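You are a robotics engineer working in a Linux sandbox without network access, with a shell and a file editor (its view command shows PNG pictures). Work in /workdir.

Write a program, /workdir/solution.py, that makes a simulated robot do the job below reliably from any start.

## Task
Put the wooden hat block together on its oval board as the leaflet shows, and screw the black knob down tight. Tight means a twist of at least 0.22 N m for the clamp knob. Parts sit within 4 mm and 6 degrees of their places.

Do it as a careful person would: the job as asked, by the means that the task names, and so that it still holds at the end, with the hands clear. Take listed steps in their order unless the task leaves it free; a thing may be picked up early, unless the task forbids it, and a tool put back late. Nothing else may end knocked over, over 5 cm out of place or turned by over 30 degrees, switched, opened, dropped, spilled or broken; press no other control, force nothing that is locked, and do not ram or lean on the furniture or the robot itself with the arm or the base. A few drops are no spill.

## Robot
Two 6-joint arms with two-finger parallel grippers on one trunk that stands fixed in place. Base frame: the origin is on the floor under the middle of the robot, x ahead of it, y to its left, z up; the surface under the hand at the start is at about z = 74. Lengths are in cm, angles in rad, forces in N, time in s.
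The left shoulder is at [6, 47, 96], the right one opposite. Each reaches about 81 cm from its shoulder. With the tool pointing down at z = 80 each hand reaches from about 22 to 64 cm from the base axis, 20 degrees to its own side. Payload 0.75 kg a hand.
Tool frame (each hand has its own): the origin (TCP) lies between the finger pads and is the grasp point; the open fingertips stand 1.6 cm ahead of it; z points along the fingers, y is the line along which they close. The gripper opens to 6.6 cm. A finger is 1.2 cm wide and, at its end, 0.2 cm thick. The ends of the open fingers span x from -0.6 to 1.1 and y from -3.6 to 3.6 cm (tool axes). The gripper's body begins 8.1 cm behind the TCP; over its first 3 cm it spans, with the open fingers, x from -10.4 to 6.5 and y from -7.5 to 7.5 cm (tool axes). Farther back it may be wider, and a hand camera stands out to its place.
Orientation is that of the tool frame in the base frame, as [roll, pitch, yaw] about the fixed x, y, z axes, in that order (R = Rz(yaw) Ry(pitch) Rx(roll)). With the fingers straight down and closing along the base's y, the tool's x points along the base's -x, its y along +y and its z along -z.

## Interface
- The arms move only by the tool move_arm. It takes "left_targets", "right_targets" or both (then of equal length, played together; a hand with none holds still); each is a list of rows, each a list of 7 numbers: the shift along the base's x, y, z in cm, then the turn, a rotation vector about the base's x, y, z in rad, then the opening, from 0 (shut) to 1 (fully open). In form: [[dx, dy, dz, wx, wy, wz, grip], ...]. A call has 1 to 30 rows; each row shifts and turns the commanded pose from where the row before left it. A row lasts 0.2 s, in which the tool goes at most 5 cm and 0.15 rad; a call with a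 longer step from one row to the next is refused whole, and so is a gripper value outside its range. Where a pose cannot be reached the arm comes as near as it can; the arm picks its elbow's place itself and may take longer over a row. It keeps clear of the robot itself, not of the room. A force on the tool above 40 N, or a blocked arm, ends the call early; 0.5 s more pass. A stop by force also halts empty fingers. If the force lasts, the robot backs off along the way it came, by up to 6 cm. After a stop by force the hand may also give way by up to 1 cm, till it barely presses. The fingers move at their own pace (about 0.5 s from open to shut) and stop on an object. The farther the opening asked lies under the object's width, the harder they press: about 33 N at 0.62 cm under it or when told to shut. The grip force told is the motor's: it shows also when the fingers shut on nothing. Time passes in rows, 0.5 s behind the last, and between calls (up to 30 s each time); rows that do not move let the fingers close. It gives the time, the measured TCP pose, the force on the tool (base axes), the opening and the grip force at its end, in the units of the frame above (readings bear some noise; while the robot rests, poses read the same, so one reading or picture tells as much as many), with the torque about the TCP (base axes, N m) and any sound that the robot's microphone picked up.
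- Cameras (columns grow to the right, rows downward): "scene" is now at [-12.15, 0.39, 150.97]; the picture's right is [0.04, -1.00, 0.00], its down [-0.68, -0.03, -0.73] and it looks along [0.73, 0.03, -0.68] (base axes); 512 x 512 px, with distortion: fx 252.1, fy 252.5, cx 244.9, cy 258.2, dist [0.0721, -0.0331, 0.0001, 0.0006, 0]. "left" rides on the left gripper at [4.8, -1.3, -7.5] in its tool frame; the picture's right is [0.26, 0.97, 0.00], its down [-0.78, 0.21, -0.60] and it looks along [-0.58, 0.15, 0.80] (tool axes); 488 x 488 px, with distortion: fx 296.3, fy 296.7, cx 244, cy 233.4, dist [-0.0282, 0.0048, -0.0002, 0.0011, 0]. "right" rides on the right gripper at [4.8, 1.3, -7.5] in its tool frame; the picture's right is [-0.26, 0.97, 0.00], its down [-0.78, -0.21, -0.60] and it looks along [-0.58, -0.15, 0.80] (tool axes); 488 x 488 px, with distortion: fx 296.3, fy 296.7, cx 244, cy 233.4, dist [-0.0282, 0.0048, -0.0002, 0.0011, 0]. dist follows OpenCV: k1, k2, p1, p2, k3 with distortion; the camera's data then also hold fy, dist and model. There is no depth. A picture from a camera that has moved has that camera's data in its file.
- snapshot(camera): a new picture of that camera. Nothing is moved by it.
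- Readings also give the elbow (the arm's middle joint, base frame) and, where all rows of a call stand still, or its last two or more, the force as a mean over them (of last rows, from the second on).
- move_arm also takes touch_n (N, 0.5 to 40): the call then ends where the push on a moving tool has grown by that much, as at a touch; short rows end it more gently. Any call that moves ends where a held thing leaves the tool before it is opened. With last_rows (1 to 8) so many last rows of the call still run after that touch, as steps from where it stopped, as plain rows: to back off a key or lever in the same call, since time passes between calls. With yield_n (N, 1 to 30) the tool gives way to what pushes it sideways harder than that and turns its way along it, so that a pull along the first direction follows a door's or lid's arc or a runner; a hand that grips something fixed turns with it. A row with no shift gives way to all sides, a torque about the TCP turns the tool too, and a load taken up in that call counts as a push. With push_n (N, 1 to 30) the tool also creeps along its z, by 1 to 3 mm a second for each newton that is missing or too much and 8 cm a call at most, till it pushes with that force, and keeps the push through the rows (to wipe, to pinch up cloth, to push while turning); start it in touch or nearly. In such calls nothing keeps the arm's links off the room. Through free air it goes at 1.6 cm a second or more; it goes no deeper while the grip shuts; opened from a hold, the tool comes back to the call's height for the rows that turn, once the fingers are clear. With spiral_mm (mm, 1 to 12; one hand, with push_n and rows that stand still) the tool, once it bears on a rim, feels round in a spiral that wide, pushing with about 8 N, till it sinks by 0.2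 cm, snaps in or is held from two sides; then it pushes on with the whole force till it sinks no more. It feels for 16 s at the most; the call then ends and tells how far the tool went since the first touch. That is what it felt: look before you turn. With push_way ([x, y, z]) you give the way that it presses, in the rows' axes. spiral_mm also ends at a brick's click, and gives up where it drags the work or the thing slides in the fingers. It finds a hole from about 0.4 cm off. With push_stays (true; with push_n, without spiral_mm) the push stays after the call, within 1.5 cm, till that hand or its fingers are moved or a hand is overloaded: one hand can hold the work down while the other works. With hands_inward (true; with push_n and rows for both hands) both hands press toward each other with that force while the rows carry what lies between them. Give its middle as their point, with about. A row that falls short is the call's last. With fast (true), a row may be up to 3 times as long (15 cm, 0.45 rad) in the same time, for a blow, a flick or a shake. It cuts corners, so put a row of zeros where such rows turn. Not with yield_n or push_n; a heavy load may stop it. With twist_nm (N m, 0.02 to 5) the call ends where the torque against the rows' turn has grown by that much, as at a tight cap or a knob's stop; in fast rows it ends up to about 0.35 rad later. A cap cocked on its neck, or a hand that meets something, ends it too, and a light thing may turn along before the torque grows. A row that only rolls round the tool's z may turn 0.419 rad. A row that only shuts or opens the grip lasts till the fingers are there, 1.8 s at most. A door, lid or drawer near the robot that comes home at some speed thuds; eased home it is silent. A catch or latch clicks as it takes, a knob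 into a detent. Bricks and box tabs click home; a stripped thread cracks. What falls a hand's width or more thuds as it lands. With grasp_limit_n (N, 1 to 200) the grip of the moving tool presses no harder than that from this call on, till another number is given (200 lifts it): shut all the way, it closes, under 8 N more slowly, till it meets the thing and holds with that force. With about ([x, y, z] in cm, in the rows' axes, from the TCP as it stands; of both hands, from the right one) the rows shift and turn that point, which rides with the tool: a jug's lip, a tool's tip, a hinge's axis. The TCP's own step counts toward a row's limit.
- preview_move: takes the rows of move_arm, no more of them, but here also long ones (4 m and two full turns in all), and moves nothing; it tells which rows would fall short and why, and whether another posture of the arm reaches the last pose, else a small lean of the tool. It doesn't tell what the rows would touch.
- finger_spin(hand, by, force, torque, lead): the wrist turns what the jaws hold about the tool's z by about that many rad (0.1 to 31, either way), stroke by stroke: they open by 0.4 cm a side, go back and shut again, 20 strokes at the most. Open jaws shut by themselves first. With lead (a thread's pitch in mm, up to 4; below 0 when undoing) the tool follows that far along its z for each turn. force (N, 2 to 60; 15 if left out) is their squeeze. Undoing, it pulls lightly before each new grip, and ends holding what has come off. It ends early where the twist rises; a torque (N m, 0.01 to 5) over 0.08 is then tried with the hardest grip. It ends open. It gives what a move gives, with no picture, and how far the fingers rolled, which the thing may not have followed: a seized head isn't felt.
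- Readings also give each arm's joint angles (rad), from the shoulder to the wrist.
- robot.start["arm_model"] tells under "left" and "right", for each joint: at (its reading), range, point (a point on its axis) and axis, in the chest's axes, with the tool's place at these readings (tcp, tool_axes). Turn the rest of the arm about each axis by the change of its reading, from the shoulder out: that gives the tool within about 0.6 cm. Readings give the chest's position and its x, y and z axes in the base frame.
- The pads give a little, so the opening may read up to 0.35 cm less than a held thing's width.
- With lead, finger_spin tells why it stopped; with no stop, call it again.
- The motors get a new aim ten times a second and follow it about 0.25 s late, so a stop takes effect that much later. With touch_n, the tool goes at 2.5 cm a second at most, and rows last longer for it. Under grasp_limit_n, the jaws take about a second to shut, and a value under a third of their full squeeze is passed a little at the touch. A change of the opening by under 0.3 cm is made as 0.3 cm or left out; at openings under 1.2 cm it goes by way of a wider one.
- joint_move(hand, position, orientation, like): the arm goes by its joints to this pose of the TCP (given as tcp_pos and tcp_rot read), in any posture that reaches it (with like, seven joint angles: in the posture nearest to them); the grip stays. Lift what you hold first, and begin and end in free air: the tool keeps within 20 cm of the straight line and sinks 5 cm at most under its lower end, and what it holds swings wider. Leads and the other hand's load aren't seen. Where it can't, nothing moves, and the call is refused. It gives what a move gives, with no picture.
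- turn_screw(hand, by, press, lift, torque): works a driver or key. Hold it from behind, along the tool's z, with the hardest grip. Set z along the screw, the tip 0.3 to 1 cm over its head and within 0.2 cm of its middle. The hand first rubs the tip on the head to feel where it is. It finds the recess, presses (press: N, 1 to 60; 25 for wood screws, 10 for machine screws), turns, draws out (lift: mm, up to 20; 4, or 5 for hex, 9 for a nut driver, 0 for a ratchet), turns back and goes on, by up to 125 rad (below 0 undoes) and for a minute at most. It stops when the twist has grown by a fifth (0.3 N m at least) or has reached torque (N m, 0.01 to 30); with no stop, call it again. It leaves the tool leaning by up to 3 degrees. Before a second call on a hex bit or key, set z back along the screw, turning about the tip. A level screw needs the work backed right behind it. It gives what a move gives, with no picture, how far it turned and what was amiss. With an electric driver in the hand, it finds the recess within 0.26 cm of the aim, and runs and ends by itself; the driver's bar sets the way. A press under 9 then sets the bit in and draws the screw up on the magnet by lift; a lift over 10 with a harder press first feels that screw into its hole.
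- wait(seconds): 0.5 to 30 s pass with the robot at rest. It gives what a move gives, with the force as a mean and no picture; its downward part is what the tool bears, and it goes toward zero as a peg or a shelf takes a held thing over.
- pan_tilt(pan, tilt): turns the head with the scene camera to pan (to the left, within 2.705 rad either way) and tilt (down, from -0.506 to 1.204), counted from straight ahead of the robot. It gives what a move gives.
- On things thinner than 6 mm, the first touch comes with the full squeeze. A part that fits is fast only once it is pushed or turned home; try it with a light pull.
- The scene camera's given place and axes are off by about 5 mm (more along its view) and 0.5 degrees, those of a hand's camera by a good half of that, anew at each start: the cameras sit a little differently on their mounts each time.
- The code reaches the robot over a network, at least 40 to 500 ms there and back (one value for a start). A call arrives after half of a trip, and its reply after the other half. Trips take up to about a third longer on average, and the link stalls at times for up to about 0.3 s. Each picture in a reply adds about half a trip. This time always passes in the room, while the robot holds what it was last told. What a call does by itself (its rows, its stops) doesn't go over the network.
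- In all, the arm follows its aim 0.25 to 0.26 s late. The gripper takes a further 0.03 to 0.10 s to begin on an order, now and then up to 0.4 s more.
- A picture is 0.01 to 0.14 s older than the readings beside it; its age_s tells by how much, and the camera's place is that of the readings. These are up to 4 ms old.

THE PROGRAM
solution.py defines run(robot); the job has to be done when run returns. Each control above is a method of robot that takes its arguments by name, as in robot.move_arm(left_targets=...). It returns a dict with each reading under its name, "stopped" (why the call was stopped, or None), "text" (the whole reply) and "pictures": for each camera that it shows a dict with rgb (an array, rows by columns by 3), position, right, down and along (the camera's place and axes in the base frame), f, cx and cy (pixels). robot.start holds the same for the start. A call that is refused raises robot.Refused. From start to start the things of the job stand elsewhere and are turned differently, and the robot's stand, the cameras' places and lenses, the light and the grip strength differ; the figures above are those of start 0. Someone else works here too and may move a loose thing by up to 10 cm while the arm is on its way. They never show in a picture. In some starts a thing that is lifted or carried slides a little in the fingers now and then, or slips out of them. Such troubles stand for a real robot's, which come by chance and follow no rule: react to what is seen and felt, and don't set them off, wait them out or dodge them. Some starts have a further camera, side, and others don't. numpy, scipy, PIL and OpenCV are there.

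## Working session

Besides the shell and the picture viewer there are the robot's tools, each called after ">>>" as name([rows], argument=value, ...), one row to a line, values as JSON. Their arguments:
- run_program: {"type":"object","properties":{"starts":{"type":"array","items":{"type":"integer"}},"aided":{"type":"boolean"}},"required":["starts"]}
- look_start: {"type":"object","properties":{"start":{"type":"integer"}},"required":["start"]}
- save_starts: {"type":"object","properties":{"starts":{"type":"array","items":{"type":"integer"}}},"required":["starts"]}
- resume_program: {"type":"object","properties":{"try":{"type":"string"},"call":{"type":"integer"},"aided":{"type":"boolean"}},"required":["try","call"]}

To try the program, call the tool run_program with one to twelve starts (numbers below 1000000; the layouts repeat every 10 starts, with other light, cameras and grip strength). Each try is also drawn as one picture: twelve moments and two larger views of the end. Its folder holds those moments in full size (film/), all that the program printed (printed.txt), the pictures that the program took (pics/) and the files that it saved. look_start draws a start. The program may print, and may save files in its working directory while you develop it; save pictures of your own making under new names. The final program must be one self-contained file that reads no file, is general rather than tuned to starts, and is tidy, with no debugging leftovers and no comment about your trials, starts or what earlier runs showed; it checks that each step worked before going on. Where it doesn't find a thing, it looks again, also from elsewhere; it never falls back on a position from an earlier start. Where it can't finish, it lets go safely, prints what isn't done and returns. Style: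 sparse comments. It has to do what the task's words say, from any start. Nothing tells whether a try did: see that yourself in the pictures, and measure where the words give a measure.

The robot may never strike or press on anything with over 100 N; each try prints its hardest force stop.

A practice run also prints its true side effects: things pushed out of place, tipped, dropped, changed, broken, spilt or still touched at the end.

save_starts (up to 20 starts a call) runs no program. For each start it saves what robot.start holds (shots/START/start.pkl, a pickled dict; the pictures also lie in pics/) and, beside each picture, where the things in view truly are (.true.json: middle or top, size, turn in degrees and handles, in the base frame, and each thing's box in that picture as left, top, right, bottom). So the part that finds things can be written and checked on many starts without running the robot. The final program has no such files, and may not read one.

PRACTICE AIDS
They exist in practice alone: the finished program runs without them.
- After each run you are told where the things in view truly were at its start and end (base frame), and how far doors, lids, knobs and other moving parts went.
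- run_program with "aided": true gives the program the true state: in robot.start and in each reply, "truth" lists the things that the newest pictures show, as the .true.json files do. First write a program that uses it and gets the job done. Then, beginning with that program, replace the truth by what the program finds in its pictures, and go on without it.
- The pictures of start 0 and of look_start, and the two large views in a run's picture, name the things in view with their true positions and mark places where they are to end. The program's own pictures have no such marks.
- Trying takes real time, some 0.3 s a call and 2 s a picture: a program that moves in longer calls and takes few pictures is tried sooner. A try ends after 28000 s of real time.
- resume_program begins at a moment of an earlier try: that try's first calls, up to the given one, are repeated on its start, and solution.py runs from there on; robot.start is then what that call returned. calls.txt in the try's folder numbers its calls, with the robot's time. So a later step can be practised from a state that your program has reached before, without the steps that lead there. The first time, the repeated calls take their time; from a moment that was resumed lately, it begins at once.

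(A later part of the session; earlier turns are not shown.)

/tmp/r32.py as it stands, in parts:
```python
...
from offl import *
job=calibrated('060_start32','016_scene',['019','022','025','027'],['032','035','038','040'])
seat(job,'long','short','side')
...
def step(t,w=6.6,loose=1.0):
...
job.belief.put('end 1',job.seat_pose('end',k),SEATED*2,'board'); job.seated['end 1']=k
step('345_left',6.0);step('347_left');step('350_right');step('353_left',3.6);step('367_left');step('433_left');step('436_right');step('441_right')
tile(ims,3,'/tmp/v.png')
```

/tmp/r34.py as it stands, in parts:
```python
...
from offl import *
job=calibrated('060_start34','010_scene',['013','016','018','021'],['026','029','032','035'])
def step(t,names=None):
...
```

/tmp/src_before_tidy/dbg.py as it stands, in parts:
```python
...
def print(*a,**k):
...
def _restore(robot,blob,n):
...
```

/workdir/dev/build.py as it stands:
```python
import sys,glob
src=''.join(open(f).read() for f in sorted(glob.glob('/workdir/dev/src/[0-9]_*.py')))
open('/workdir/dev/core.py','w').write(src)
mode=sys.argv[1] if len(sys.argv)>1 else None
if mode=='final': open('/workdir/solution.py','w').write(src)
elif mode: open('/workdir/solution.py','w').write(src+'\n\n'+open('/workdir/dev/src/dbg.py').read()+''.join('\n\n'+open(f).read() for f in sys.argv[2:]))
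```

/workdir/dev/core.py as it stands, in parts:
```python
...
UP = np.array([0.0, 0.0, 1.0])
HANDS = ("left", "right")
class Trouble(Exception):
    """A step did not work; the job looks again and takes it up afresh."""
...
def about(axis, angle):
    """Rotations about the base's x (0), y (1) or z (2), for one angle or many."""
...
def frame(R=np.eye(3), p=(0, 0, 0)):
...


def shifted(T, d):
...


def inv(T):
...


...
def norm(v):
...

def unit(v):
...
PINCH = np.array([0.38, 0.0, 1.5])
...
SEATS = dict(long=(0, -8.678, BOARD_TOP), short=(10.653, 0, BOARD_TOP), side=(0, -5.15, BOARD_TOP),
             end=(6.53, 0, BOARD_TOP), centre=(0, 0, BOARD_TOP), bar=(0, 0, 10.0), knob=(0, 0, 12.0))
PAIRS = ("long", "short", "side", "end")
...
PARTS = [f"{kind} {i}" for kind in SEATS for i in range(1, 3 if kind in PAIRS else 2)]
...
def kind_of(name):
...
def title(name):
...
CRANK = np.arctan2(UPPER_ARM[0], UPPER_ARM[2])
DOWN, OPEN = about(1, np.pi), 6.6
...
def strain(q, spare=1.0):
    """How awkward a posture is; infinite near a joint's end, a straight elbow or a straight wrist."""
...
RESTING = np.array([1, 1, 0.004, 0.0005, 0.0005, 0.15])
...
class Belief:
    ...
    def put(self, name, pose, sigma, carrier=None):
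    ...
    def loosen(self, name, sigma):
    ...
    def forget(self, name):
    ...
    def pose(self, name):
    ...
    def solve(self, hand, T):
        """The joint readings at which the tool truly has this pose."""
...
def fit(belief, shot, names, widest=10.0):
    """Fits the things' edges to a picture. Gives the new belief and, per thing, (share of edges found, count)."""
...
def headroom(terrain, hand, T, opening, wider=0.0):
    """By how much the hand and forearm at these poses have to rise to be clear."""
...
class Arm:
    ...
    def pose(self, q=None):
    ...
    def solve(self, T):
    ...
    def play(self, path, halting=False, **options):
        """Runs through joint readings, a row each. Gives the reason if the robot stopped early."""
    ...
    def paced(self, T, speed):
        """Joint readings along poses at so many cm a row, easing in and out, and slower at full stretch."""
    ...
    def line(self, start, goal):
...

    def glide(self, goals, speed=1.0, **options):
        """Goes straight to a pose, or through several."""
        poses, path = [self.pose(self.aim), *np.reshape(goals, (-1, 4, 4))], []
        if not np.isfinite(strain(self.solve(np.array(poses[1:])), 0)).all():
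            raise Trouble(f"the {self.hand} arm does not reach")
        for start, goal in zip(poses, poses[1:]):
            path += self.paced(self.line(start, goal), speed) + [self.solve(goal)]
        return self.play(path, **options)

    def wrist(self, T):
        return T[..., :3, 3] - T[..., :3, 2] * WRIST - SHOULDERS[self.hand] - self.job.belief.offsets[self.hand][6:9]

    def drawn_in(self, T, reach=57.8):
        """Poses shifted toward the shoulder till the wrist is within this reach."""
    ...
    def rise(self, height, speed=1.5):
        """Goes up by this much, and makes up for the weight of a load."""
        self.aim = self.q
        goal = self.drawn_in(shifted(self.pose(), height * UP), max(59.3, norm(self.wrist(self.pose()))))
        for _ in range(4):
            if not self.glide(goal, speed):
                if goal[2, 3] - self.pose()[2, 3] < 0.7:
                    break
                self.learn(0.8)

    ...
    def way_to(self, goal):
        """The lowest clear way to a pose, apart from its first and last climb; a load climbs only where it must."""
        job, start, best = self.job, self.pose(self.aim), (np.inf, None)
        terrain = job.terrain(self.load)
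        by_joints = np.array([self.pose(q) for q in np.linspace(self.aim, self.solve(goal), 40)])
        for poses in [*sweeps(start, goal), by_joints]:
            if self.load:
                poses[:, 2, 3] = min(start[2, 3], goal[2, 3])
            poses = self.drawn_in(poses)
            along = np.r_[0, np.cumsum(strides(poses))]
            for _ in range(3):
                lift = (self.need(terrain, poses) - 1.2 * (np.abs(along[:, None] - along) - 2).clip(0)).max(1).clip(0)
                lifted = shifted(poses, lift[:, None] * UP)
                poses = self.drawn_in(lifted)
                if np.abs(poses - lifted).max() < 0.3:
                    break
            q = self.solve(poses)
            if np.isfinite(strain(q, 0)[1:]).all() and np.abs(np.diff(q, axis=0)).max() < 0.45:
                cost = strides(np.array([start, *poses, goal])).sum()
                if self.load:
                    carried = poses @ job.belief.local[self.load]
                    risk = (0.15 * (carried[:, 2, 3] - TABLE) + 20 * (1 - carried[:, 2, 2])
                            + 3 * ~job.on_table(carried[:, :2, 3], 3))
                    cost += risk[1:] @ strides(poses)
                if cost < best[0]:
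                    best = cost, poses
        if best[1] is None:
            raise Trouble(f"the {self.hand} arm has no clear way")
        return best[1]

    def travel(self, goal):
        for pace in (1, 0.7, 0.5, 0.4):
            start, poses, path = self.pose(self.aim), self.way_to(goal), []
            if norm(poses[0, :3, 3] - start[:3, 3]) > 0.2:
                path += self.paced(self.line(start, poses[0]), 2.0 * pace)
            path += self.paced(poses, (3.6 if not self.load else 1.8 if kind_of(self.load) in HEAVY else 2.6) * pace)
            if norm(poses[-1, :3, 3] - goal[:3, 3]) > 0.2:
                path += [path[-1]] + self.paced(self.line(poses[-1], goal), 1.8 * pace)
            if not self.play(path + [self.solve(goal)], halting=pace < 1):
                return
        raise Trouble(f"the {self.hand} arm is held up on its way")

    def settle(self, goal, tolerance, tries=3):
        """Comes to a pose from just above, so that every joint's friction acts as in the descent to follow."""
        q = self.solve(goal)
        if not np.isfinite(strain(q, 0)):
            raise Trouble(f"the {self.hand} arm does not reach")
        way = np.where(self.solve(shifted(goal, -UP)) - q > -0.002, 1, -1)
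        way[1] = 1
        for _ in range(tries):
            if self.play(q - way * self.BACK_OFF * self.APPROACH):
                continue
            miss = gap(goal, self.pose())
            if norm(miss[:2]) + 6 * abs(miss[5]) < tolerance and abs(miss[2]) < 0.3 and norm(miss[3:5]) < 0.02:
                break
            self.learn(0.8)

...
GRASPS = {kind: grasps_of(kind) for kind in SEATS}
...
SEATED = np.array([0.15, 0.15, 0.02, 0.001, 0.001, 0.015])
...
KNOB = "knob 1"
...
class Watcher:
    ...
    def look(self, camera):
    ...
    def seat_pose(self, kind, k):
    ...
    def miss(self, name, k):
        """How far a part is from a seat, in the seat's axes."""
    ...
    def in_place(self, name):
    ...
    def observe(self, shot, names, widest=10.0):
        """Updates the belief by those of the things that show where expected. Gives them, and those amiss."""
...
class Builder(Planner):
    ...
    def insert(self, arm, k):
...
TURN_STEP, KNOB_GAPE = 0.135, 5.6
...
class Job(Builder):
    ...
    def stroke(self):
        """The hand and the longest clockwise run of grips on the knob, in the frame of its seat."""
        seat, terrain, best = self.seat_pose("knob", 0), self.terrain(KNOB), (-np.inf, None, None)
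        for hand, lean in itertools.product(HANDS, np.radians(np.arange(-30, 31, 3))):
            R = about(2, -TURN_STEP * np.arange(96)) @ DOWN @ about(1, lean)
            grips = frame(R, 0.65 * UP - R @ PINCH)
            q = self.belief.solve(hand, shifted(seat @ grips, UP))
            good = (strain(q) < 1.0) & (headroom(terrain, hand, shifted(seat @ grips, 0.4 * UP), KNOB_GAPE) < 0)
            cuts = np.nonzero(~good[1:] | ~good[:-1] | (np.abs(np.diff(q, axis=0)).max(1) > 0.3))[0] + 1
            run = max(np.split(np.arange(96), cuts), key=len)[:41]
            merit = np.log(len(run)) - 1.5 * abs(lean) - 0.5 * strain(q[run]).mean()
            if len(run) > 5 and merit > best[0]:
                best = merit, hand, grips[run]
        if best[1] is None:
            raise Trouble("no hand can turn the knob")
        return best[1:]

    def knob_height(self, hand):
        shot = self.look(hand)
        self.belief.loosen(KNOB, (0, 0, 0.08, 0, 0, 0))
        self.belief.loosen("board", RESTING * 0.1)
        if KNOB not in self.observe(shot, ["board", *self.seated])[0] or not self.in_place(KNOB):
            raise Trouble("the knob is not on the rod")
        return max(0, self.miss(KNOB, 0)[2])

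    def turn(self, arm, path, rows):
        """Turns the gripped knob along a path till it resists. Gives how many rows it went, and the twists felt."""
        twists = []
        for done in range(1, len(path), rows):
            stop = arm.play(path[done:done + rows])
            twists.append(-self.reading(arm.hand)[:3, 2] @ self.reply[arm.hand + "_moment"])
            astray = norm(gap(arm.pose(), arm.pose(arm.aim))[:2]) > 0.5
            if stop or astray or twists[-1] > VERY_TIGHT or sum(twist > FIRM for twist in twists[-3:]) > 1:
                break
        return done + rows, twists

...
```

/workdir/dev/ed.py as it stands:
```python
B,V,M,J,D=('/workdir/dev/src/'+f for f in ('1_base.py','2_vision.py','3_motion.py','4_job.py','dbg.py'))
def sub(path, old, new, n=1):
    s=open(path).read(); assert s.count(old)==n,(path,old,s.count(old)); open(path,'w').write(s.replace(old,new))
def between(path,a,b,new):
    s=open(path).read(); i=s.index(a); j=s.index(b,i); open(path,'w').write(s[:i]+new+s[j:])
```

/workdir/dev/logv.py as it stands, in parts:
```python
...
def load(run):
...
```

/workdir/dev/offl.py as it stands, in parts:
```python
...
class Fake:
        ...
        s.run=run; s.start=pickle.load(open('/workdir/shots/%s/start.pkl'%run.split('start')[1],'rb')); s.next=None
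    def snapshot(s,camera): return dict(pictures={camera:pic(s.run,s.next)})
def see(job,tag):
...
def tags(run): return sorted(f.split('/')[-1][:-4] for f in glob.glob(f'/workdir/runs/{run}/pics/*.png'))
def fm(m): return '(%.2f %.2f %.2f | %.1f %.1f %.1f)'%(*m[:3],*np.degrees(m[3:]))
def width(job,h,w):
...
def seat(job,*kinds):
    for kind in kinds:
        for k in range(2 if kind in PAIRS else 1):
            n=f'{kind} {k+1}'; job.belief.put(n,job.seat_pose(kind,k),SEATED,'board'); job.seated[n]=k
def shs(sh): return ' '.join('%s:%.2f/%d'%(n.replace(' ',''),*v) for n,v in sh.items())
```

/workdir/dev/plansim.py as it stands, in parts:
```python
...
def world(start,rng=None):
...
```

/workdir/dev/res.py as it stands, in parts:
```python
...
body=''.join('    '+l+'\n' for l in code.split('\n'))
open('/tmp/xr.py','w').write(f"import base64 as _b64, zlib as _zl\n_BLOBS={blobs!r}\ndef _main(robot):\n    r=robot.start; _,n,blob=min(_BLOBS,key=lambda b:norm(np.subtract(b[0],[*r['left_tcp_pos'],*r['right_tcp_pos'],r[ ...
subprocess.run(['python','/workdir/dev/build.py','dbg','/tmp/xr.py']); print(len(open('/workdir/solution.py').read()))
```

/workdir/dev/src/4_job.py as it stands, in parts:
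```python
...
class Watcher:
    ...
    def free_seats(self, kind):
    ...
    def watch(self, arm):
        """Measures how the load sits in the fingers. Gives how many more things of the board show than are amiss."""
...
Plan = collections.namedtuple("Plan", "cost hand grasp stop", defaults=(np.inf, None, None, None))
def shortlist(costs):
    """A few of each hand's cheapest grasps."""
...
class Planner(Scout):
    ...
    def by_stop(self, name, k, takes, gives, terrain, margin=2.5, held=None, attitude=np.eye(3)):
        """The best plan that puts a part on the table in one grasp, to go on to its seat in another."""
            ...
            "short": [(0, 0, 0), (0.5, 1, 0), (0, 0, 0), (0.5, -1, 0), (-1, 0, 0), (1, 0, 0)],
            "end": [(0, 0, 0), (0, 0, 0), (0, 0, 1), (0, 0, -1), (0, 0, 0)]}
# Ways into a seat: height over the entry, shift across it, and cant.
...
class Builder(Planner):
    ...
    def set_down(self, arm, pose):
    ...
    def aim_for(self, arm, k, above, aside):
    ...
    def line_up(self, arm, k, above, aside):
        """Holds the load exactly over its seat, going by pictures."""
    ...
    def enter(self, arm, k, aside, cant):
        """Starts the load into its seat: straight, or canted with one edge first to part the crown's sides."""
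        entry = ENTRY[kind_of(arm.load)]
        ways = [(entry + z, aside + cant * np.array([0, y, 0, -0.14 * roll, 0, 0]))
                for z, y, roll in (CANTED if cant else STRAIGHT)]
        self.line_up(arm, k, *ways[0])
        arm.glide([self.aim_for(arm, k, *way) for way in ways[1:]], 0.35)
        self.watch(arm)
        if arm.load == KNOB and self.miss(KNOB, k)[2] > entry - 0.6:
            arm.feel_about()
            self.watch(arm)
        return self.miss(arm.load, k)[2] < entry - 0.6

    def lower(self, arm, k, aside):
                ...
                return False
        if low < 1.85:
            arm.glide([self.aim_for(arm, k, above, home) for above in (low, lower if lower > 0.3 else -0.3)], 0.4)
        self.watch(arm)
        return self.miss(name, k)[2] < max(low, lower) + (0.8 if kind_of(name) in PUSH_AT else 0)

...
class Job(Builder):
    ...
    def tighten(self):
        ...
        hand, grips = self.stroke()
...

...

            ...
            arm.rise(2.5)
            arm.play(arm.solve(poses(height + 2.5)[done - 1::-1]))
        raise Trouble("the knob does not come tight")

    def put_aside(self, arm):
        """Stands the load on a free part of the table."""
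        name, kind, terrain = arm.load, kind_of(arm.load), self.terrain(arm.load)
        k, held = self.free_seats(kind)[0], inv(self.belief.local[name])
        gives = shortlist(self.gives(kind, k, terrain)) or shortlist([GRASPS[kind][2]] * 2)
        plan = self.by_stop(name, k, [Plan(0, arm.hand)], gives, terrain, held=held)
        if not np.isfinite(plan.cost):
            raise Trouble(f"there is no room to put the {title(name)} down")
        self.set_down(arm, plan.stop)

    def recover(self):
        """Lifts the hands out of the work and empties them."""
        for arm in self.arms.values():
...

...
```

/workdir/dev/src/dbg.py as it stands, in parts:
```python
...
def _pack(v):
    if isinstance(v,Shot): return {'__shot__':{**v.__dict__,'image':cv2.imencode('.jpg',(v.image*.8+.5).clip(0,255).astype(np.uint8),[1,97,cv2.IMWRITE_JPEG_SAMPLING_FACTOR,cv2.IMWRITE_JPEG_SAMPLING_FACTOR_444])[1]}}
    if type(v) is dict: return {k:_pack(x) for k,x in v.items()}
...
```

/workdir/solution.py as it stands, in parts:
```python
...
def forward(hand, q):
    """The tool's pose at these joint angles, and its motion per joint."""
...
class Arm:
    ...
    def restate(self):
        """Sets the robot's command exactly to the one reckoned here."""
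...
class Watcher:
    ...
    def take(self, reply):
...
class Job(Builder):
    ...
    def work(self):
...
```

```bash
cd /workdir/runs; for r in 036_start22 036_start29; do python - $r <<'E'
import re,sys
L=open(f'/workdir/runs/{sys.argv[1]}/log.txt').read().split('\n')
idx=[i for i,l in enumerate(L) if 'PICK end' in l and 'stop' not in l]
i=idx[0] if sys.argv[1].endswith('22') else idx[1]
for l in L[i:]:
    if 'held' in l: print(l[:4],'held',l.split('in hand')[1].split('slack')[0],l.split('miss')[-1] if 'miss' in l else '')
    elif 'glide' in l or 'PICK' in l: print(l[:4],l[12:120])
    if 'GAUGE end' in l: print(l[:110]); break
E
done
```

```text
 257 PICK end 2 1  2.43 right at [-0.   0.   6.3] lean 15 (55.7 -10.2 74.0 90) 
 258   glide (-0.03 0.12 0.28 | 0.1 0.1 -0.2) F [2.2, 1.3, 2.7]
 261   glide (-0.26 -0.10 -0.71 | -0.8 1.1 0.4) F [0.1, 0.7, -4.9]
 262   glide (0.01 0.09 0.19 | 0.1 0.0 -0.1) F [11.4, 10.4, -2.5]
 263 held  (-0.09 -0.14 -0.02 | 0.7 -0.5 -0.2)   
 269 held  (-0.05 0.01 0.01 | -0.3 -0.3 0.2)   (-0.35 0.11 11.50 | 0.1 0.7 -1.8)
 272 held  (-0.03 0.01 -0.01 | -0.1 -0.2 0.0)   (-0.29 -0.13 10.45 | 0.2 0.2 -1.8)
 274 held  (0.00 -0.01 0.00 | 0.0 0.0 0.0)   (-0.24 -0.14 10.31 | 0.0 0.0 -1.7)
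 275   glide (0.08 0.18 1.11 | 0.9 -0.2 0.0) F [4.5, 3.7, 14.7]
 276 held  (0.01 -0.01 -0.00 | 0.1 0.0 0.0)   (-0.40 -0.44 9.19 | -0.8 0.2 -1.5)
 277   glide (-0.13 -0.05 -0.33 | -0.4 0.3 0.1) F [-7.1, -12.1, -3.9]
 278 held  (-0.01 0.02 -0.00 | -0.1 -0.1 -0.1)   (-0.29 -0.27 10.43 | -0.2 -0.1 -1.5)
 282 held  (-0.02 0.01 -0.00 | -0.1 -0.1 0.0)   (-0.34 -0.19 10.29 | 0.0 0.1 -2.0)
 285 held  (0.02 -0.01 0.00 | 0.1 0.2 0.0)   (-0.20 -0.19 10.36 | 0.0 -0.2 -1.7)
 286   glide (0.05 0.23 1.10 | 1.1 -0.3 0.0) F [4.0, 4.3, 13.8]
 287 held  (0.00 -0.01 -0.00 | 0.1 -0.0 -0.0)   (-0.38 -0.47 9.16 | -1.0 0.2 -1.4)
 288   glide (-0.15 -0.13 -0.33 | -0.4 0.3 -0.0) F [-7.4, -12.4, -4.7]
 289 held  (0.09 0.02 0.02 | -0.1 0.9 -0.1)   (-0.24 -0.32 10.48 | -1.2 0.1 -1.3)
 293 held  (0.03 -0.02 0.02 | 0.1 0.3 0.1)   (-0.32 -0.51 10.25 | -8.4 0.1 -1.7)
 297 held  (0.02 -0.01 0.00 | 0.0 0.2 0.0)   (-0.29 -0.60 10.26 | -8.0 -0.0 -1.8)
 299   glide (0.05 -0.14 -0.19 | -0.6 0.5 -0.1) F [-5.5, -11.1, -3.0]
 300 held  (0.51 0.07 0.10 | -0.5 4.5 -0.1)   (-0.36 -0.34 7.25 | -3.8 0.1 -1.6)
 301   glide (-0.11 -0.22 -0.07 | -0.1 0.2 0.2) F [-6.3, -9.3, -1.8]
 302   glide (0.01 0.11 0.19 | 0.0 0.1 0.3) F [1.0, 2.2, 1.7]
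 303   glide (-0.06 -0.01 -0.06 | -0.1 0.1 0.2) F [1.7, 2.8, 1.4]
 305   glide (0.03 0.02 0.32 | 0.1 0.1 0.0) F [0.4, -0.7, 7.9]
 306 held  (-0.25 -0.06 -0.04 | 0.5 -1.9 0.1)   (0.29 0.09 0.08 | 1.7 -0.6 -1.3)
 308   glide (-0.19 -0.09 -0.66 | -0.8 0.7 0.8) F [0.7, 1.1, -3.2]
 309  655.2 GAUGE end 2 True (0.11 -0.14 0.01 | -0.0 -0.0 -1.1) T(0.07 -0.15 0.00 | tilt 0 yaw -1) board:0.77/
 482 PICK end 1 1  2.25 left at [-0.   0.   6.3] lean 20 (40.7 -4.4 74.0 -120) 
 484   glide (-0.02 -0.16 0.28 | -0.0 -0.3 -0.0) F [-0.6, 0.8, 1.6]
 487   glide (0.01 0.26 -0.64 | 0.8 0.2 0.3) F [0.4, -1.2, -4.7]
 488 held  (-0.19 0.13 -0.13 | -0.6 -1.2 -0.1)   
 495 held  (-0.01 0.04 0.02 | -0.2 0.0 -0.2)   (-0.15 0.11 11.19 | 0.4 0.2 0.5)
 498 held  (-0.01 0.05 0.01 | -0.4 -0.1 -0.1)   (-0.25 0.12 10.19 | 0.0 -0.2 0.1)
 499   glide (0.15 -0.16 1.08 | -0.6 -1.1 -0.3) F [0.1, -2.3, 14.0]
 500 held  (0.01 -0.03 -0.03 | 0.4 0.1 -0.0)   (-0.07 0.40 9.12 | 1.3 -0.4 0.2)
 501   glide (-0.15 -0.01 -0.30 | 0.4 0.5 0.1) F [7.5, -7.6, -0.5]
 502 held  (-0.00 -0.02 -0.00 | 0.1 -0.0 0.0)   (-0.19 0.29 10.43 | 1.1 0.0 0.1)
 506 held  (0.00 -0.00 0.01 | 0.1 0.0 -0.0)   (-0.23 0.23 10.35 | 0.5 0.1 0.5)
 508 held  (-0.00 -0.01 0.00 | 0.1 -0.0 -0.0)   (-0.30 0.22 10.42 | 0.3 0.1 0.6)
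 510 held  (0.00 -0.01 -0.00 | 0.0 0.0 0.0)   (-0.21 0.20 10.37 | 0.4 -0.1 0.3)
 511   glide (0.16 -0.10 1.08 | -0.3 -1.2 -0.1) F [0.1, -1.5, 12.9]
 512 held  (-0.00 0.00 -0.00 | -0.0 -0.0 0.1)   (-0.12 0.45 9.11 | 1.4 -0.4 0.2)
 513   glide (-0.09 0.12 -0.50 | 0.8 0.6 0.0) F [1.2, -1.2, -5.4]
 514 held  (0.01 0.01 -0.00 | -0.1 0.1 0.0)   (-0.43 0.39 10.18 | 1.1 0.5 0.1)
 517 held  (-0.02 -0.01 0.00 | 0.1 -0.2 -0.0)   (-0.12 -0.31 10.32 | -8.2 -0.3 0.4)
 521   glide (0.05 0.02 -0.24 | -0.0 0.4 0.1) F [7.8, -8.3, -1.5]
 522 held  (-0.16 -0.04 -0.09 | 0.4 -2.0 -0.2)   (-0.34 0.03 7.16 | -2.1 0.5 1.0)
 523   glide (0.02 -0.05 -0.01 | 0.0 0.2 0.1) F [6.2, -6.8, -1.0]
 524   glide (-0.05 -0.18 0.15 | 0.2 0.2 -0.1) F [0.2, 0.2, 2.0]
 525   glide (-0.12 -0.29 0.31 | 0.0 0.1 -0.2) F [0.5, -1.1, 2.5]
 526   glide (-0.10 0.19 -0.00 | 0.6 0.5 -0.0) F [-7.3, 7.4, -0.4]
 527 held  (-0.62 -0.03 0.72 | 2.6 -2.6 -0.9)   (-0.02 -0.26 0.26 | -2.6 2.5 2.3)
 529   glide (-0.16 -0.01 -0.26 | 0.6 0.5 0.3) F [0.9, -1.2, -3.5]
 530 1093.7 GAUGE end 1 False (-0.02 -0.26 0.00 | -0.0 0.0 2.3) T(-0.73 0.00 0.00 | tilt 0 yaw 1) end1:0.41/12
```

```bash
cd /workdir/dev; cp -r src src_060; python - <<'E'
from ed import *
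between(M,'    def glide(self, goals','    def wrist(self','''    def reaches(self, T):
        return np.isfinite(strain(self.solve(np.array(T)), 0)).all()

    def check_reach(self, T):
        if not self.reaches(T):
            raise Trouble(f"the {self.hand} arm does not reach")

    def straight(self, goals, speed):
        poses, path = [self.pose(self.aim), *np.reshape(goals, (-1, 4, 4))], []
        for start, goal in zip(poses, poses[1:]):
            path += self.paced(self.line(start, goal), speed) + [self.solve(goal)]
        return path

    def glide(self, goals, speed=1.0, **options):
        """Goes straight to a pose, or through several."""
        self.check_reach(goals)
        return self.play(self.straight(goals, speed), **options)

''')
sub(M,'''        """Goes up by this much, and makes up for the weight of a load."""
        self.aim = self.q
        goal = self.drawn_in(shifted(self.pose(), height * UP), max(59.3, norm(self.wrist(self.pose()))))
        for _ in range(4):
            if not self.glide(goal, speed):''','''        """Goes up by this much from any posture, and makes up for the weight of a load."""
        self.aim = self.q
        goal = self.drawn_in(shifted(self.pose(), height * UP), np.clip(norm(self.wrist(self.pose())), 59.3, 59.9))
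        for _ in range(4):
            if not self.play(self.straight(goal, speed)):''')
sub(M,'''            if np.isfinite(strain(q, 0)[1:]).all() and np.abs(np.diff(q, axis=0)).max() < 0.45:''',
'''            feasible = np.isfinite(strain(q, 0))
            if feasible[feasible.argmax():].all() and np.abs(np.diff(q, axis=0)).max() < 0.45:''')
sub(M,'''    def travel(self, goal):
        for pace''','''    def travel(self, goal):
        self.check_reach(goal)
        for pace''')
sub(M,'''        q = self.solve(goal)
        if not np.isfinite(strain(q, 0)):
            raise Trouble(f"the {self.hand} arm does not reach")
''','''        self.check_reach(goal)
        q = self.solve(goal)
''')
E
grep -n "\.travel(" src/4_job.py; cat mock.py | head -70
```

```text
369:                arm.travel(PARKED[hand])
422:                arm.travel(T[cost.argmin()])
442:            arm.travel(arm.pose(used[-1]))
693:                arm.travel(self.stand_off(plan.hand, T))
699:            arm.travel(over(T, above + 0.6))
743:        arm.travel(self.tool_for(arm, pose, 2.0))
820:            arm.travel(lookout)
826:            arm.travel(self.aim_for(arm, k, ENTRY[kind] + 2.0, 0))
851:        arm.travel(shifted(T, (above + 1) * UP))
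918:        arm.travel(shifted(path[0], 4.5 * UP))
1007:        arm.travel(poses(3.2)[0])
import sys; sys.path.insert(0,'/workdir/dev')
from plansim import *
import core, traceback
def mock(job):
    job.rows=0; job.looks=0; job.out=[]
    def call(control,**k):
        for h,arm in job.arms.items():
            if h+'_targets' in k:
                job.rows+=len(k[h+'_targets'])+2.5; job.belief.joints[h]=arm.aim.copy()
                w=arm.opening if arm.opening>0 else job.want
                job.reply[h+'_grip_width']=w
        job.reply.update(stopped=None,text=''); return job.reply
    job.reply=dict(job.reply); job.call=call
    def look(c): job.looks+=1; return 1
    job.look=look; job.observe=lambda shot,names,*a:(set(names),set()); job.inspect=lambda *a:None
    job.watch=lambda arm:(look(0),1)[1]; job.survey=lambda *a:(look(0),job.park()); job.calibrate=job.calibrated.add
    def gauge(shot,name,k,*a):
        job.belief.put(name,job.seat_pose(kind_of(name),k),SEATED,'board'); return True
    job.gauge=gauge
    P=job.pick
    def pick(name,plan,above):
        job.want=GRASPS[kind_of(name)][1][plan.grasp]-.1
        if plan.stop is not None: job.out.append('%s(%.0f %.0f)>(%.0f %.0f)'%(name,*job.belief.pose(name)[:2,3],*plan.stop[:2,3]))
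        return P(name,plan,above)
    job.pick=pick
    def turn(arm,path,rows):
        arm.play(path[1:]); job.out.append('%s/%d'%(arm.hand[0],len(path))) if not getattr(job,'t0',0) else 0; job.t0=1; return len(path),[.5]
    job.turn=turn
    def ti(s,*a):
        job.out.append('!%s %s'%(a[0],[f.name for f in traceback.extract_stack()][-5:-1]))
    Trouble.__init__=ti
def perturb(job,a):
    rng=np.random.default_rng(int(a))
    for n in PARTS:
        for _ in range(20):
            T=job.belief.pose(n); T=shifted(frame(about(2,rng.normal(0,.4))@T[:3,:3],T[:3,3]),np.r_[rng.uniform(-5,5,2),0])
            sk=apply(T,SHAPES[kind_of(n)].skin)
            if job.terrain(n).shortfall(sk*(1,1,0)+TABLE*UP,np.zeros(len(sk)),1)<.1 and job.on_table(sk[:,:2],1).all() and min(norm(T[:2,3]-s[:2]) for s in SHOULDERS.values())<74:
                job.belief.put(n,T,RESTING); break
if __name__=='__main__':
  core.print=lambda *a:None
  for a in sys.argv[1:]:
    start=int(a)%10; job=world(start); mock(job); t=time.time()
    if int(a)>=100: perturb(job,a)
    job.clear_view(); job.work()
    print(a,'robot %.0fs'%(job.rows*.2),'looks',job.looks,'cpu %.0fs'%(time.time()-t),'OK' if job.twist else 'FAIL',list(dict.fromkeys(job.out)),flush=True)
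```

```bash
cd /workdir/dev; python - <<'E'
from ed import *
sub(M,'''    def travel(self, goal):
        self.check_reach(goal)
        for pace''','''    def travel(self, goal):
        """Goes by a clear way to a pose in free air, or to within a finger's breadth of it."""
        self.check_reach(shifted(goal, -1.5 * unit(self.wrist(goal))) if norm(self.wrist(goal)) > 60.1 else goal)
        goal = self.drawn_in(goal, 60.1)
        for pace''')
E
cat > /tmp/st.py <<'E'
import sys; sys.path.insert(0,'/workdir/dev')
from plansim import *
import core
job=world(4); job.calibrated={'left','right'}
for n in PARTS: job.belief.forget(n)
def stroke(self,hover,leanmax):
    seat, terrain, best = self.seat_pose("knob", 0), self.terrain(KNOB), (-np.inf, None, None,0)
    for hand, lean in itertools.product(HANDS, np.radians(np.arange(-leanmax, leanmax+1, 3))):
        R = about(2, -TURN_STEP * np.arange(96)) @ DOWN @ about(1, lean)
        grips = frame(R, 0.65 * UP - R @ PINCH)
        q = self.belief.solve(hand, shifted(seat @ grips, hover*UP))
        good = (strain(q) < 1.0) & (headroom(terrain, hand, shifted(seat @ grips, 0.4 * UP), KNOB_GAPE) < 0)
        cuts = np.nonzero(~good[1:] | ~good[:-1] | (np.abs(np.diff(q, axis=0)).max(1) > 0.3))[0] + 1
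        run = max(np.split(np.arange(96), cuts), key=len)[:41]
        merit = np.log(len(run)) - 1.5 * abs(lean) - 0.5 * strain(q[run]).mean()
        if len(run) > 5 and merit > best[0]: best = merit, hand, grips[run],lean
    if best[1] is None: return '-'
    q=self.belief.solve(best[1],shifted(seat@best[2],3.4*UP))
    return '%s%2d/%2.0f/%.2f'%(best[1][0],len(best[2]),abs(np.degrees(best[3])),(q[:,2]-CRANK).min())
for x in (36,40,43,46,49,52,55,58):
  row=[]
  for y in (0,6):
    job.belief.put('board',frame(p=(x,y,74.2)),RESTING)
    for kind in SEATS:
        for k in range(2 if kind in PAIRS else 1): job.belief.put(f'{kind} {k+1}',job.seat_pose(kind,k),SEATED,'board')
    row+=[stroke(job,1,30),stroke(job,3.4,30),stroke(job,3.4,45),'|']
  print(x,*row)
E
python build.py >/dev/null; python /tmp/st.py
```

```text
36 l41/ 0/0.55 l41/ 0/0.55 l41/ 0/0.55 | l41/ 0/0.97 l41/ 0/0.97 l41/ 0/0.97 |
40 l28/ 3/0.20 l22/ 9/0.34 l22/ 9/0.34 | l41/ 0/0.79 l41/ 0/0.79 l41/ 0/0.79 |
43 r19/15/0.21 r17/15/0.36 r17/15/0.36 | l41/ 0/0.61 l41/ 0/0.61 l41/ 0/0.61 |
46 r16/21/0.26 r16/24/0.37 r16/24/0.37 | l41/ 0/0.33 l30/ 3/0.35 l30/ 3/0.35 |
49 r14/27/0.32 r14/30/0.43 r14/30/0.43 | l19/12/0.23 l18/15/0.36 l18/15/0.36 |
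52 l12/30/0.27 l11/30/0.37 l13/36/0.41 | l16/21/0.22 l15/21/0.39 l15/21/0.39 |
55 r 7/30/0.28 r 6/30/0.35 r12/42/0.40 | l14/27/0.25 l14/30/0.38 l14/30/0.38 |
58 - - l 9/42/0.40 | l11/30/0.29 l10/30/0.39 l12/33/0.35 |
```

```bash
cd /workdir/dev; python - <<'E'
from ed import *
sub(J,"np.radians(np.arange(-30, 31, 3))):\n            R = about(2, -TURN_STEP","np.radians(np.arange(-42, 43, 3))):\n            R = about(2, -TURN_STEP")
sub(J,"q = self.belief.solve(hand, shifted(seat @ grips, UP))\n","q = self.belief.solve(hand, shifted(seat @ grips, 3.4 * UP))\n")
between(J,'    def knob_height(self, hand):','    def turn(self','''    def knob_height(self, hand):
        shot = self.look(hand)
        self.belief.loosen(KNOB, (0, 0, 0.08, 0, 0, 0))
        for doubt in (0.1, 0.5):
            self.belief.loosen("board", RESTING * doubt)
            if KNOB in self.observe(shot, ["board", *self.seated])[0] and self.in_place(KNOB):
                return max(0, self.miss(KNOB, 0)[2])
        raise Trouble("the knob is not on the rod")

''')
E
python build.py >/dev/null; cat > /tmp/r34b.py <<'E'
exec(open('/tmp/r34.py').read().split("width(job,'left',5.6)")[0])
width(job,'left',5.6)
for t in '526_left 539_left 554_left 568_left 581_left 595_left 603_left 617_left 626_left 640_left 654_left'.split():
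    job.robot.next=t
    try: print(t,'%.2f'%job.knob_height('left'),job.belief.pose('board')[:2,3],fm(job.belief.offsets['left'][9:]),shs(fit(job.belief,see(job,t),['board',*job.seated])[1])[-60:])
    except Trouble as e: print(t,e)
E
python /tmp/r34b.py | tail -11
```

```text
526_left 0.78 [45.359 -0.138] (-0.01 0.02 -0.05 | -0.0 0.1 0.0) .00/74 end1:0.93/20 end2:0.95/16 bar1:0.98/87 knob1:0.90/125
539_left 0.75 [45.347 -0.165] (-0.01 0.02 -0.05 | -0.1 0.1 0.0) .00/70 end1:0.93/21 end2:0.98/15 bar1:0.98/84 knob1:0.91/125
554_left 0.72 [45.398 -0.217] (-0.01 0.02 -0.07 | -0.1 0.1 0.0) .00/67 end1:0.95/21 end2:0.97/13 bar1:0.95/83 knob1:0.92/123
568_left 0.70 [45.461 -0.274] (-0.01 0.02 -0.14 | -0.0 0.2 0.0) .00/73 end1:0.97/21 end2:0.95/14 bar1:0.96/86 knob1:0.91/125
581_left 0.71 [45.546 -0.288] (-0.01 0.02 -0.19 | -0.0 0.3 0.0) .00/75 end1:0.93/21 end2:0.34/17 bar1:0.84/91 knob1:0.88/125
595_left the knob is not on the rod
603_left 0.60 [45.41  -0.256] (-0.01 0.01 -0.04 | -0.0 0.1 0.0) .00/71 end1:0.94/21 end2:0.99/14 bar1:0.98/86 knob1:0.92/124
617_left the knob is not on the rod
626_left 0.56 [45.402 -0.236] (-0.00 0.01 -0.05 | -0.0 0.0 -0.0) .00/66 end1:0.94/23 end2:0.98/13 bar1:0.97/84 knob1:0.93/121
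640_left 0.72 [45.644 -0.296] (-0.01 0.01 -0.09 | -0.1 0.1 -0.0) .00/77 end1:0.92/21 end2:0.04/15 bar1:0.48/91 knob1:0.86/126
654_left the knob is not on the rod
```

```bash
cd /workdir/dev; python - <<'E'
from ed import *
between(J,'    def knob_height(self, hand):','    def turn(self','''    def knob_height(self, hand):
        self.belief.loosen(KNOB, (0, 0, 0.08, 0, 0, 0))
        for doubt in (0.1, 0.3):
            self.belief.loosen("board", RESTING * doubt)
            if KNOB in self.observe(self.look(hand), ["board", *self.seated])[0] and self.in_place(KNOB):
                return max(0, self.miss(KNOB, 0)[2])
        raise Trouble("the knob is not on the rod")

''')
sub(J,"arm.play(arm.solve(poses(height + 2.5)[done - 1::-1]))","arm.play(arm.solve(poses(height + 2.5)[np.r_[min(done, len(grips)) - 1:0:-1, 0, 0, 0]]))")
sub(J,'''"end": [(0, 0, 0), (0, 0, 0), (0, 0, 1), (0, 0, -1), (0, 0, 0)]}''','''"end": [(0, 0, 0), (0, 0, 1), (0, 1.3, 0), (0, -1.3, 0), (0, 0, -1), (0, 0, 0)]}''')
sub(J,'''        self.line_up(arm, k, *ways[0])
''','''        if cant and not arm.reaches([self.aim_for(arm, k, *way) for way in ways]):
            return False
        self.line_up(arm, k, *ways[0])
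''')
sub(J,'''        if low < 1.85:
            arm.glide([self.aim_for(arm, k, above, home) for above in (low, lower if lower > 0.3 else -0.3)], 0.4)
        self.watch(arm)
''','''        homeward = [(low, aside), (low, home), (lower if lower > 0.3 else -0.3, home)]
        if low < 1.85:
            arm.glide([self.aim_for(arm, k, *way) for way in homeward[1:]], 0.4)
        self.watch(arm)
        astray = self.miss(name, k) * (1, 0, 0, 0, 0, 0)
        if kind_of(name) == "side" and norm(astray) > 0.17 and self.miss(name, k)[2] < low:
            arm.glide([self.aim_for(arm, k, above, way - astray) for above, way in homeward], 0.4)
            self.watch(arm)
''')
between(J,'    def put_aside(self, arm):','    def recover(self)','''    def put_aside(self, arm):
        """Stands the load on a free part of the table, or lays it there as it hangs."""
        name, kind, terrain = arm.load, kind_of(arm.load), self.terrain(arm.load)
        k, held = self.free_seats(kind)[0], inv(self.belief.local[name])
        gives = shortlist(self.gives(kind, k, terrain)) or shortlist([GRASPS[kind][2]] * 2)
        for attitude in (np.eye(3), self.belief.pose(name)[:3, :3]):
            plan = self.by_stop(name, k, [Plan(0, arm.hand)], gives, terrain, held=held, attitude=attitude)
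            if np.isfinite(plan.cost):
                return self.set_down(arm, plan.stop)
        raise Trouble(f"there is no room to put the {title(name)} down")

''')
E
sed -n '/def turn(self/,/return done/p' src/4_job.py | head -3; python - <<'E'
import numpy as np
g=np.arange(17)
for done in (4,16,19): print(g[done-1::-1], g[np.r_[min(done,len(g))-1:0:-1,0,0,0]])
E
```

```text
    def turn(self, arm, path, rows):
        """Turns the gripped knob along a path till it resists. Gives how many rows it went, and the twists felt."""
        twists = []
[3 2 1 0] [3 2 1 0 0 0]
[15 14 13 12 11 10  9  8  7  6  5  4  3  2  1  0] [15 14 13 12 11 10  9  8  7  6  5  4  3  2  1  0  0  0]
[16 15 14 13 12 11 10  9  8  7  6  5  4  3  2  1  0] [16 15 14 13 12 11 10  9  8  7  6  5  4  3  2  1  0  0  0]
```

```bash
cd /workdir/dev; python build.py >/dev/null; cat > /tmp/mk.py <<'E'
import sys; sys.path.insert(0,'/workdir/dev')
from offl import *
import base64,zlib,subprocess
def pack(v):
    if isinstance(v,Shot): return {'__shot__':{**v.__dict__,'image':cv2.imencode('.jpg',(v.image[:8,:8]*.8+.5).clip(0,255).astype(np.uint8))[1]}}
    if type(v) is dict: return {k:pack(x) for k,x in v.items()}
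    if type(v) in (list,tuple): return type(v)(pack(x) for x in v)
    return v
def blob(s):
    s.calibrated={'left','right'}; s.checked=True; s.scene=s.scene_before=None
    d={**s.__dict__,'robot':None,'reply':{k:v for k,v in s.reply.items() if k!='pictures'},'belief':s.belief.__dict__,'arms':{h:{k:v for k,v in a.__dict__.items() if k!='job'} for h,a in s.arms.items()}}
    return base64.b64encode(zlib.compress(pickle.dumps(pack(d)))).decode()
def callof(run,tag):
    c=[l.split() for l in open(f'/workdir/runs/{run}/calls.txt')]; s=[l for l in c if l[-1]=='snapshot']
    l=s[[t for t in tags(run) if not t.startswith('000')].index(tag)]; return int(l[0]),float(l[1])
out=[]
exec(open('/tmp/r32.py').read().split("step('433_left')")[0]); out.append((*callof('060_start32','369_scene'),blob(job)))
exec(open('/tmp/r34.py').read().split("width(job,'left',5.6)")[0]); out.append((*callof('060_start34','524_scene'),blob(job)))
print([o[:2] for o in out])
open('/tmp/xr.py','w').write(f'''import base64 as _b64, zlib as _zl
_BLOBS={out!r}
def _main(robot):
    r=robot.start; n,_,blob=min(_BLOBS,key=lambda b:abs(b[1]-r['time_s']))
    job=_restore(robot,_zl.decompress(_b64.b64decode(blob)),n)
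    job.take(robot.wait(seconds=0.5))
    for h,arm in job.arms.items():
        arm.aim=arm.q; arm.command=forward(h,arm.q+arm.lag)[0]; arm.restate()
    job.work()
''')
subprocess.run(['python','/workdir/dev/build.py','dbg','/tmp/xr.py'])
E
python /tmp/mk.py | tail -2; wc -c ../solution.py; python mock.py 0 2 4 7 2>&1 | cut -c1-260
```

```text
True (-0.04 0.04 0.80 | 0.1 -0.0 0.1)
[(328, 652.5), (478, 1031.5)]
477874 ../solution.py
0 robot 701s looks 129 cpu 34s OK ['short 2(41 -19)>(38 -13)', 'side 2(52 -21)>(41 -10)', 'end 2(62 -12)>(38 -7)', 'centre 1(41 -42)>(32 -4)', 'l/41']
2 robot 612s looks 114 cpu 23s OK ['end 2(71 -26)>(58 -19)', 'l/41']
4 robot 543s looks 114 cpu 29s OK ['end 1(58 19)>(52 19)', 'r/16']
7 robot 604s looks 119 cpu 22s OK ['short 1(40 25)>(35 13)', 'side 1(59 32)>(32 13)', 'r/16']
```

>>> resume_program(try="060_start32", call=328, aided=true)

```text
start 32: the program ran to its end; ended at 1864 s after 685 calls; force stops 0; side effects: none; picture: runs/062_start32/film.png
truly, at the start (base frame, cm): block board middle [42.1, 6.5, 80.8], turned -177.0 degrees; long brim piece middle [30.0, 37.1, 75.1], turned -87.0 degrees; long brim piece middle [30.7, -24.6, 75.1], turned -87.0 degrees; short brim piece middle [41.6, 31.3, 75.1], turned 173.0 degrees; short brim piece middle [41.8, -21.8, 75.1], turned 176.0 degrees; crown side piece middle [57.0, 46.8, 78.6], turned 2.0 degrees; crown side piece middle [51.7, -27.1, 78.6], turned 94.0 degrees; crown end piece middle [54.1, 27.5, 78.2], turned -19.0 degrees; crown end piece middle [70.7, -25.9, 78.2], turned 12.0 degrees; centre block middle [45.2, -44.8, 78.2], turned -38.0 degrees; dark crease bar middle [54.3, 36.6, 75.0], turned 5.0 degrees; clamp knob middle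 [35.4, 53.5, 75.0], turned 75.0 degrees
truly, at the end (base frame, cm): block board middle [48.4, 1.1, 80.8], turned 179.0 degrees; long brim piece middle [48.5, 9.8, 76.9], turned 179.0 degrees; long brim piece middle [48.1, -7.6, 76.9], turned -1.0 degrees; short brim piece middle [59.1, 0.9, 76.9], turned -1.0 degrees; short brim piece middle [37.7, 1.2, 76.9], turned 179.0 degrees; crown side piece middle [48.4, 6.3, 80.4], turned 180.0 degrees; crown side piece middle [48.0, -4.0, 80.4], turned -1.0 degrees; crown end piece middle [55.1, 1.1, 80.0], turned 0.0 degrees; crown end piece middle [41.8, 1.2, 80.0], turned 179.0 degrees; centre block middle [48.3, 1.1, 80.0], turned 179.0 degrees; dark crease bar middle [48.4, 1.0, 85.2], turned 178.0 degrees; clamp knob middle [48.4, 1.1, 87.2], turned 176.0 degrees
Taking it up afresh: the crease bar does not go in.
Not done: the knob is not known to be tight.
1013 END t 1864 real 2465 cpu 48
```

>>> resume_program(try="060_start34", call=478, aided=true)

```text
start 34: the program ran to its end; ended at 1579 s after 297 calls; force stops 0; side effects: none; picture: runs/063_start34/film.png
truly, at the start (base frame, cm): block board middle [45.5, 0.0, 80.8], turned -90.0 degrees; long brim piece middle [31.5, 30.1, 75.1], turned -80.0 degrees; long brim piece middle [30.7, -33.7, 75.1], turned -92.0 degrees; short brim piece middle [48.3, 49.7, 75.1], turned -9.0 degrees; short brim piece middle [45.2, -25.1, 75.1], turned -180.0 degrees; crown side piece middle [59.4, 34.0, 78.6], turned -106.0 degrees; crown side piece middle [61.3, -39.1, 78.6], turned 95.0 degrees; crown end piece middle [58.4, 19.4, 78.2], turned -79.0 degrees; crown end piece middle [59.3, -20.7, 78.2], turned -103.0 degrees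; centre block middle [34.6, -50.4, 78.2], turned -20.0 degrees; dark crease bar middle [46.0, 24.2, 75.0], turned -129.0 degrees; clamp knob middle [42.4, 35.6, 75.0], turned -167.0 degrees
truly, at the end (base frame, cm): block board middle [45.2, 0.3, 80.8], turned -91.0 degrees; long brim piece middle [36.4, 0.5, 76.9], turned -91.0 degrees; long brim piece middle [54.0, 0.2, 76.9], turned 89.0 degrees; short brim piece middle [45.4, 11.0, 76.9], turned 89.0 degrees; short brim piece middle [45.0, -10.3, 76.9], turned -91.0 degrees; crown side piece middle [39.9, 0.4, 80.4], turned -91.0 degrees; crown side piece middle [50.4, 0.2, 80.4], turned 88.0 degrees; crown end piece middle [45.6, 6.9, 80.0], turned 89.0 degrees; crown end piece middle [45.0, -6.2, 80.0], turned -90.0 degrees; centre block middle [45.2, 0.4, 80.0], turned -91.0 degrees; dark crease bar middle [45.1, 0.4, 85.2], turned 86.0 degrees; clamp knob middle [45.2, 0.3, 87.2], turned 97.0 degrees
The hat block is together, and the knob resisted 0.59 N m.
775 END t 1578 real 1839 cpu 11
```

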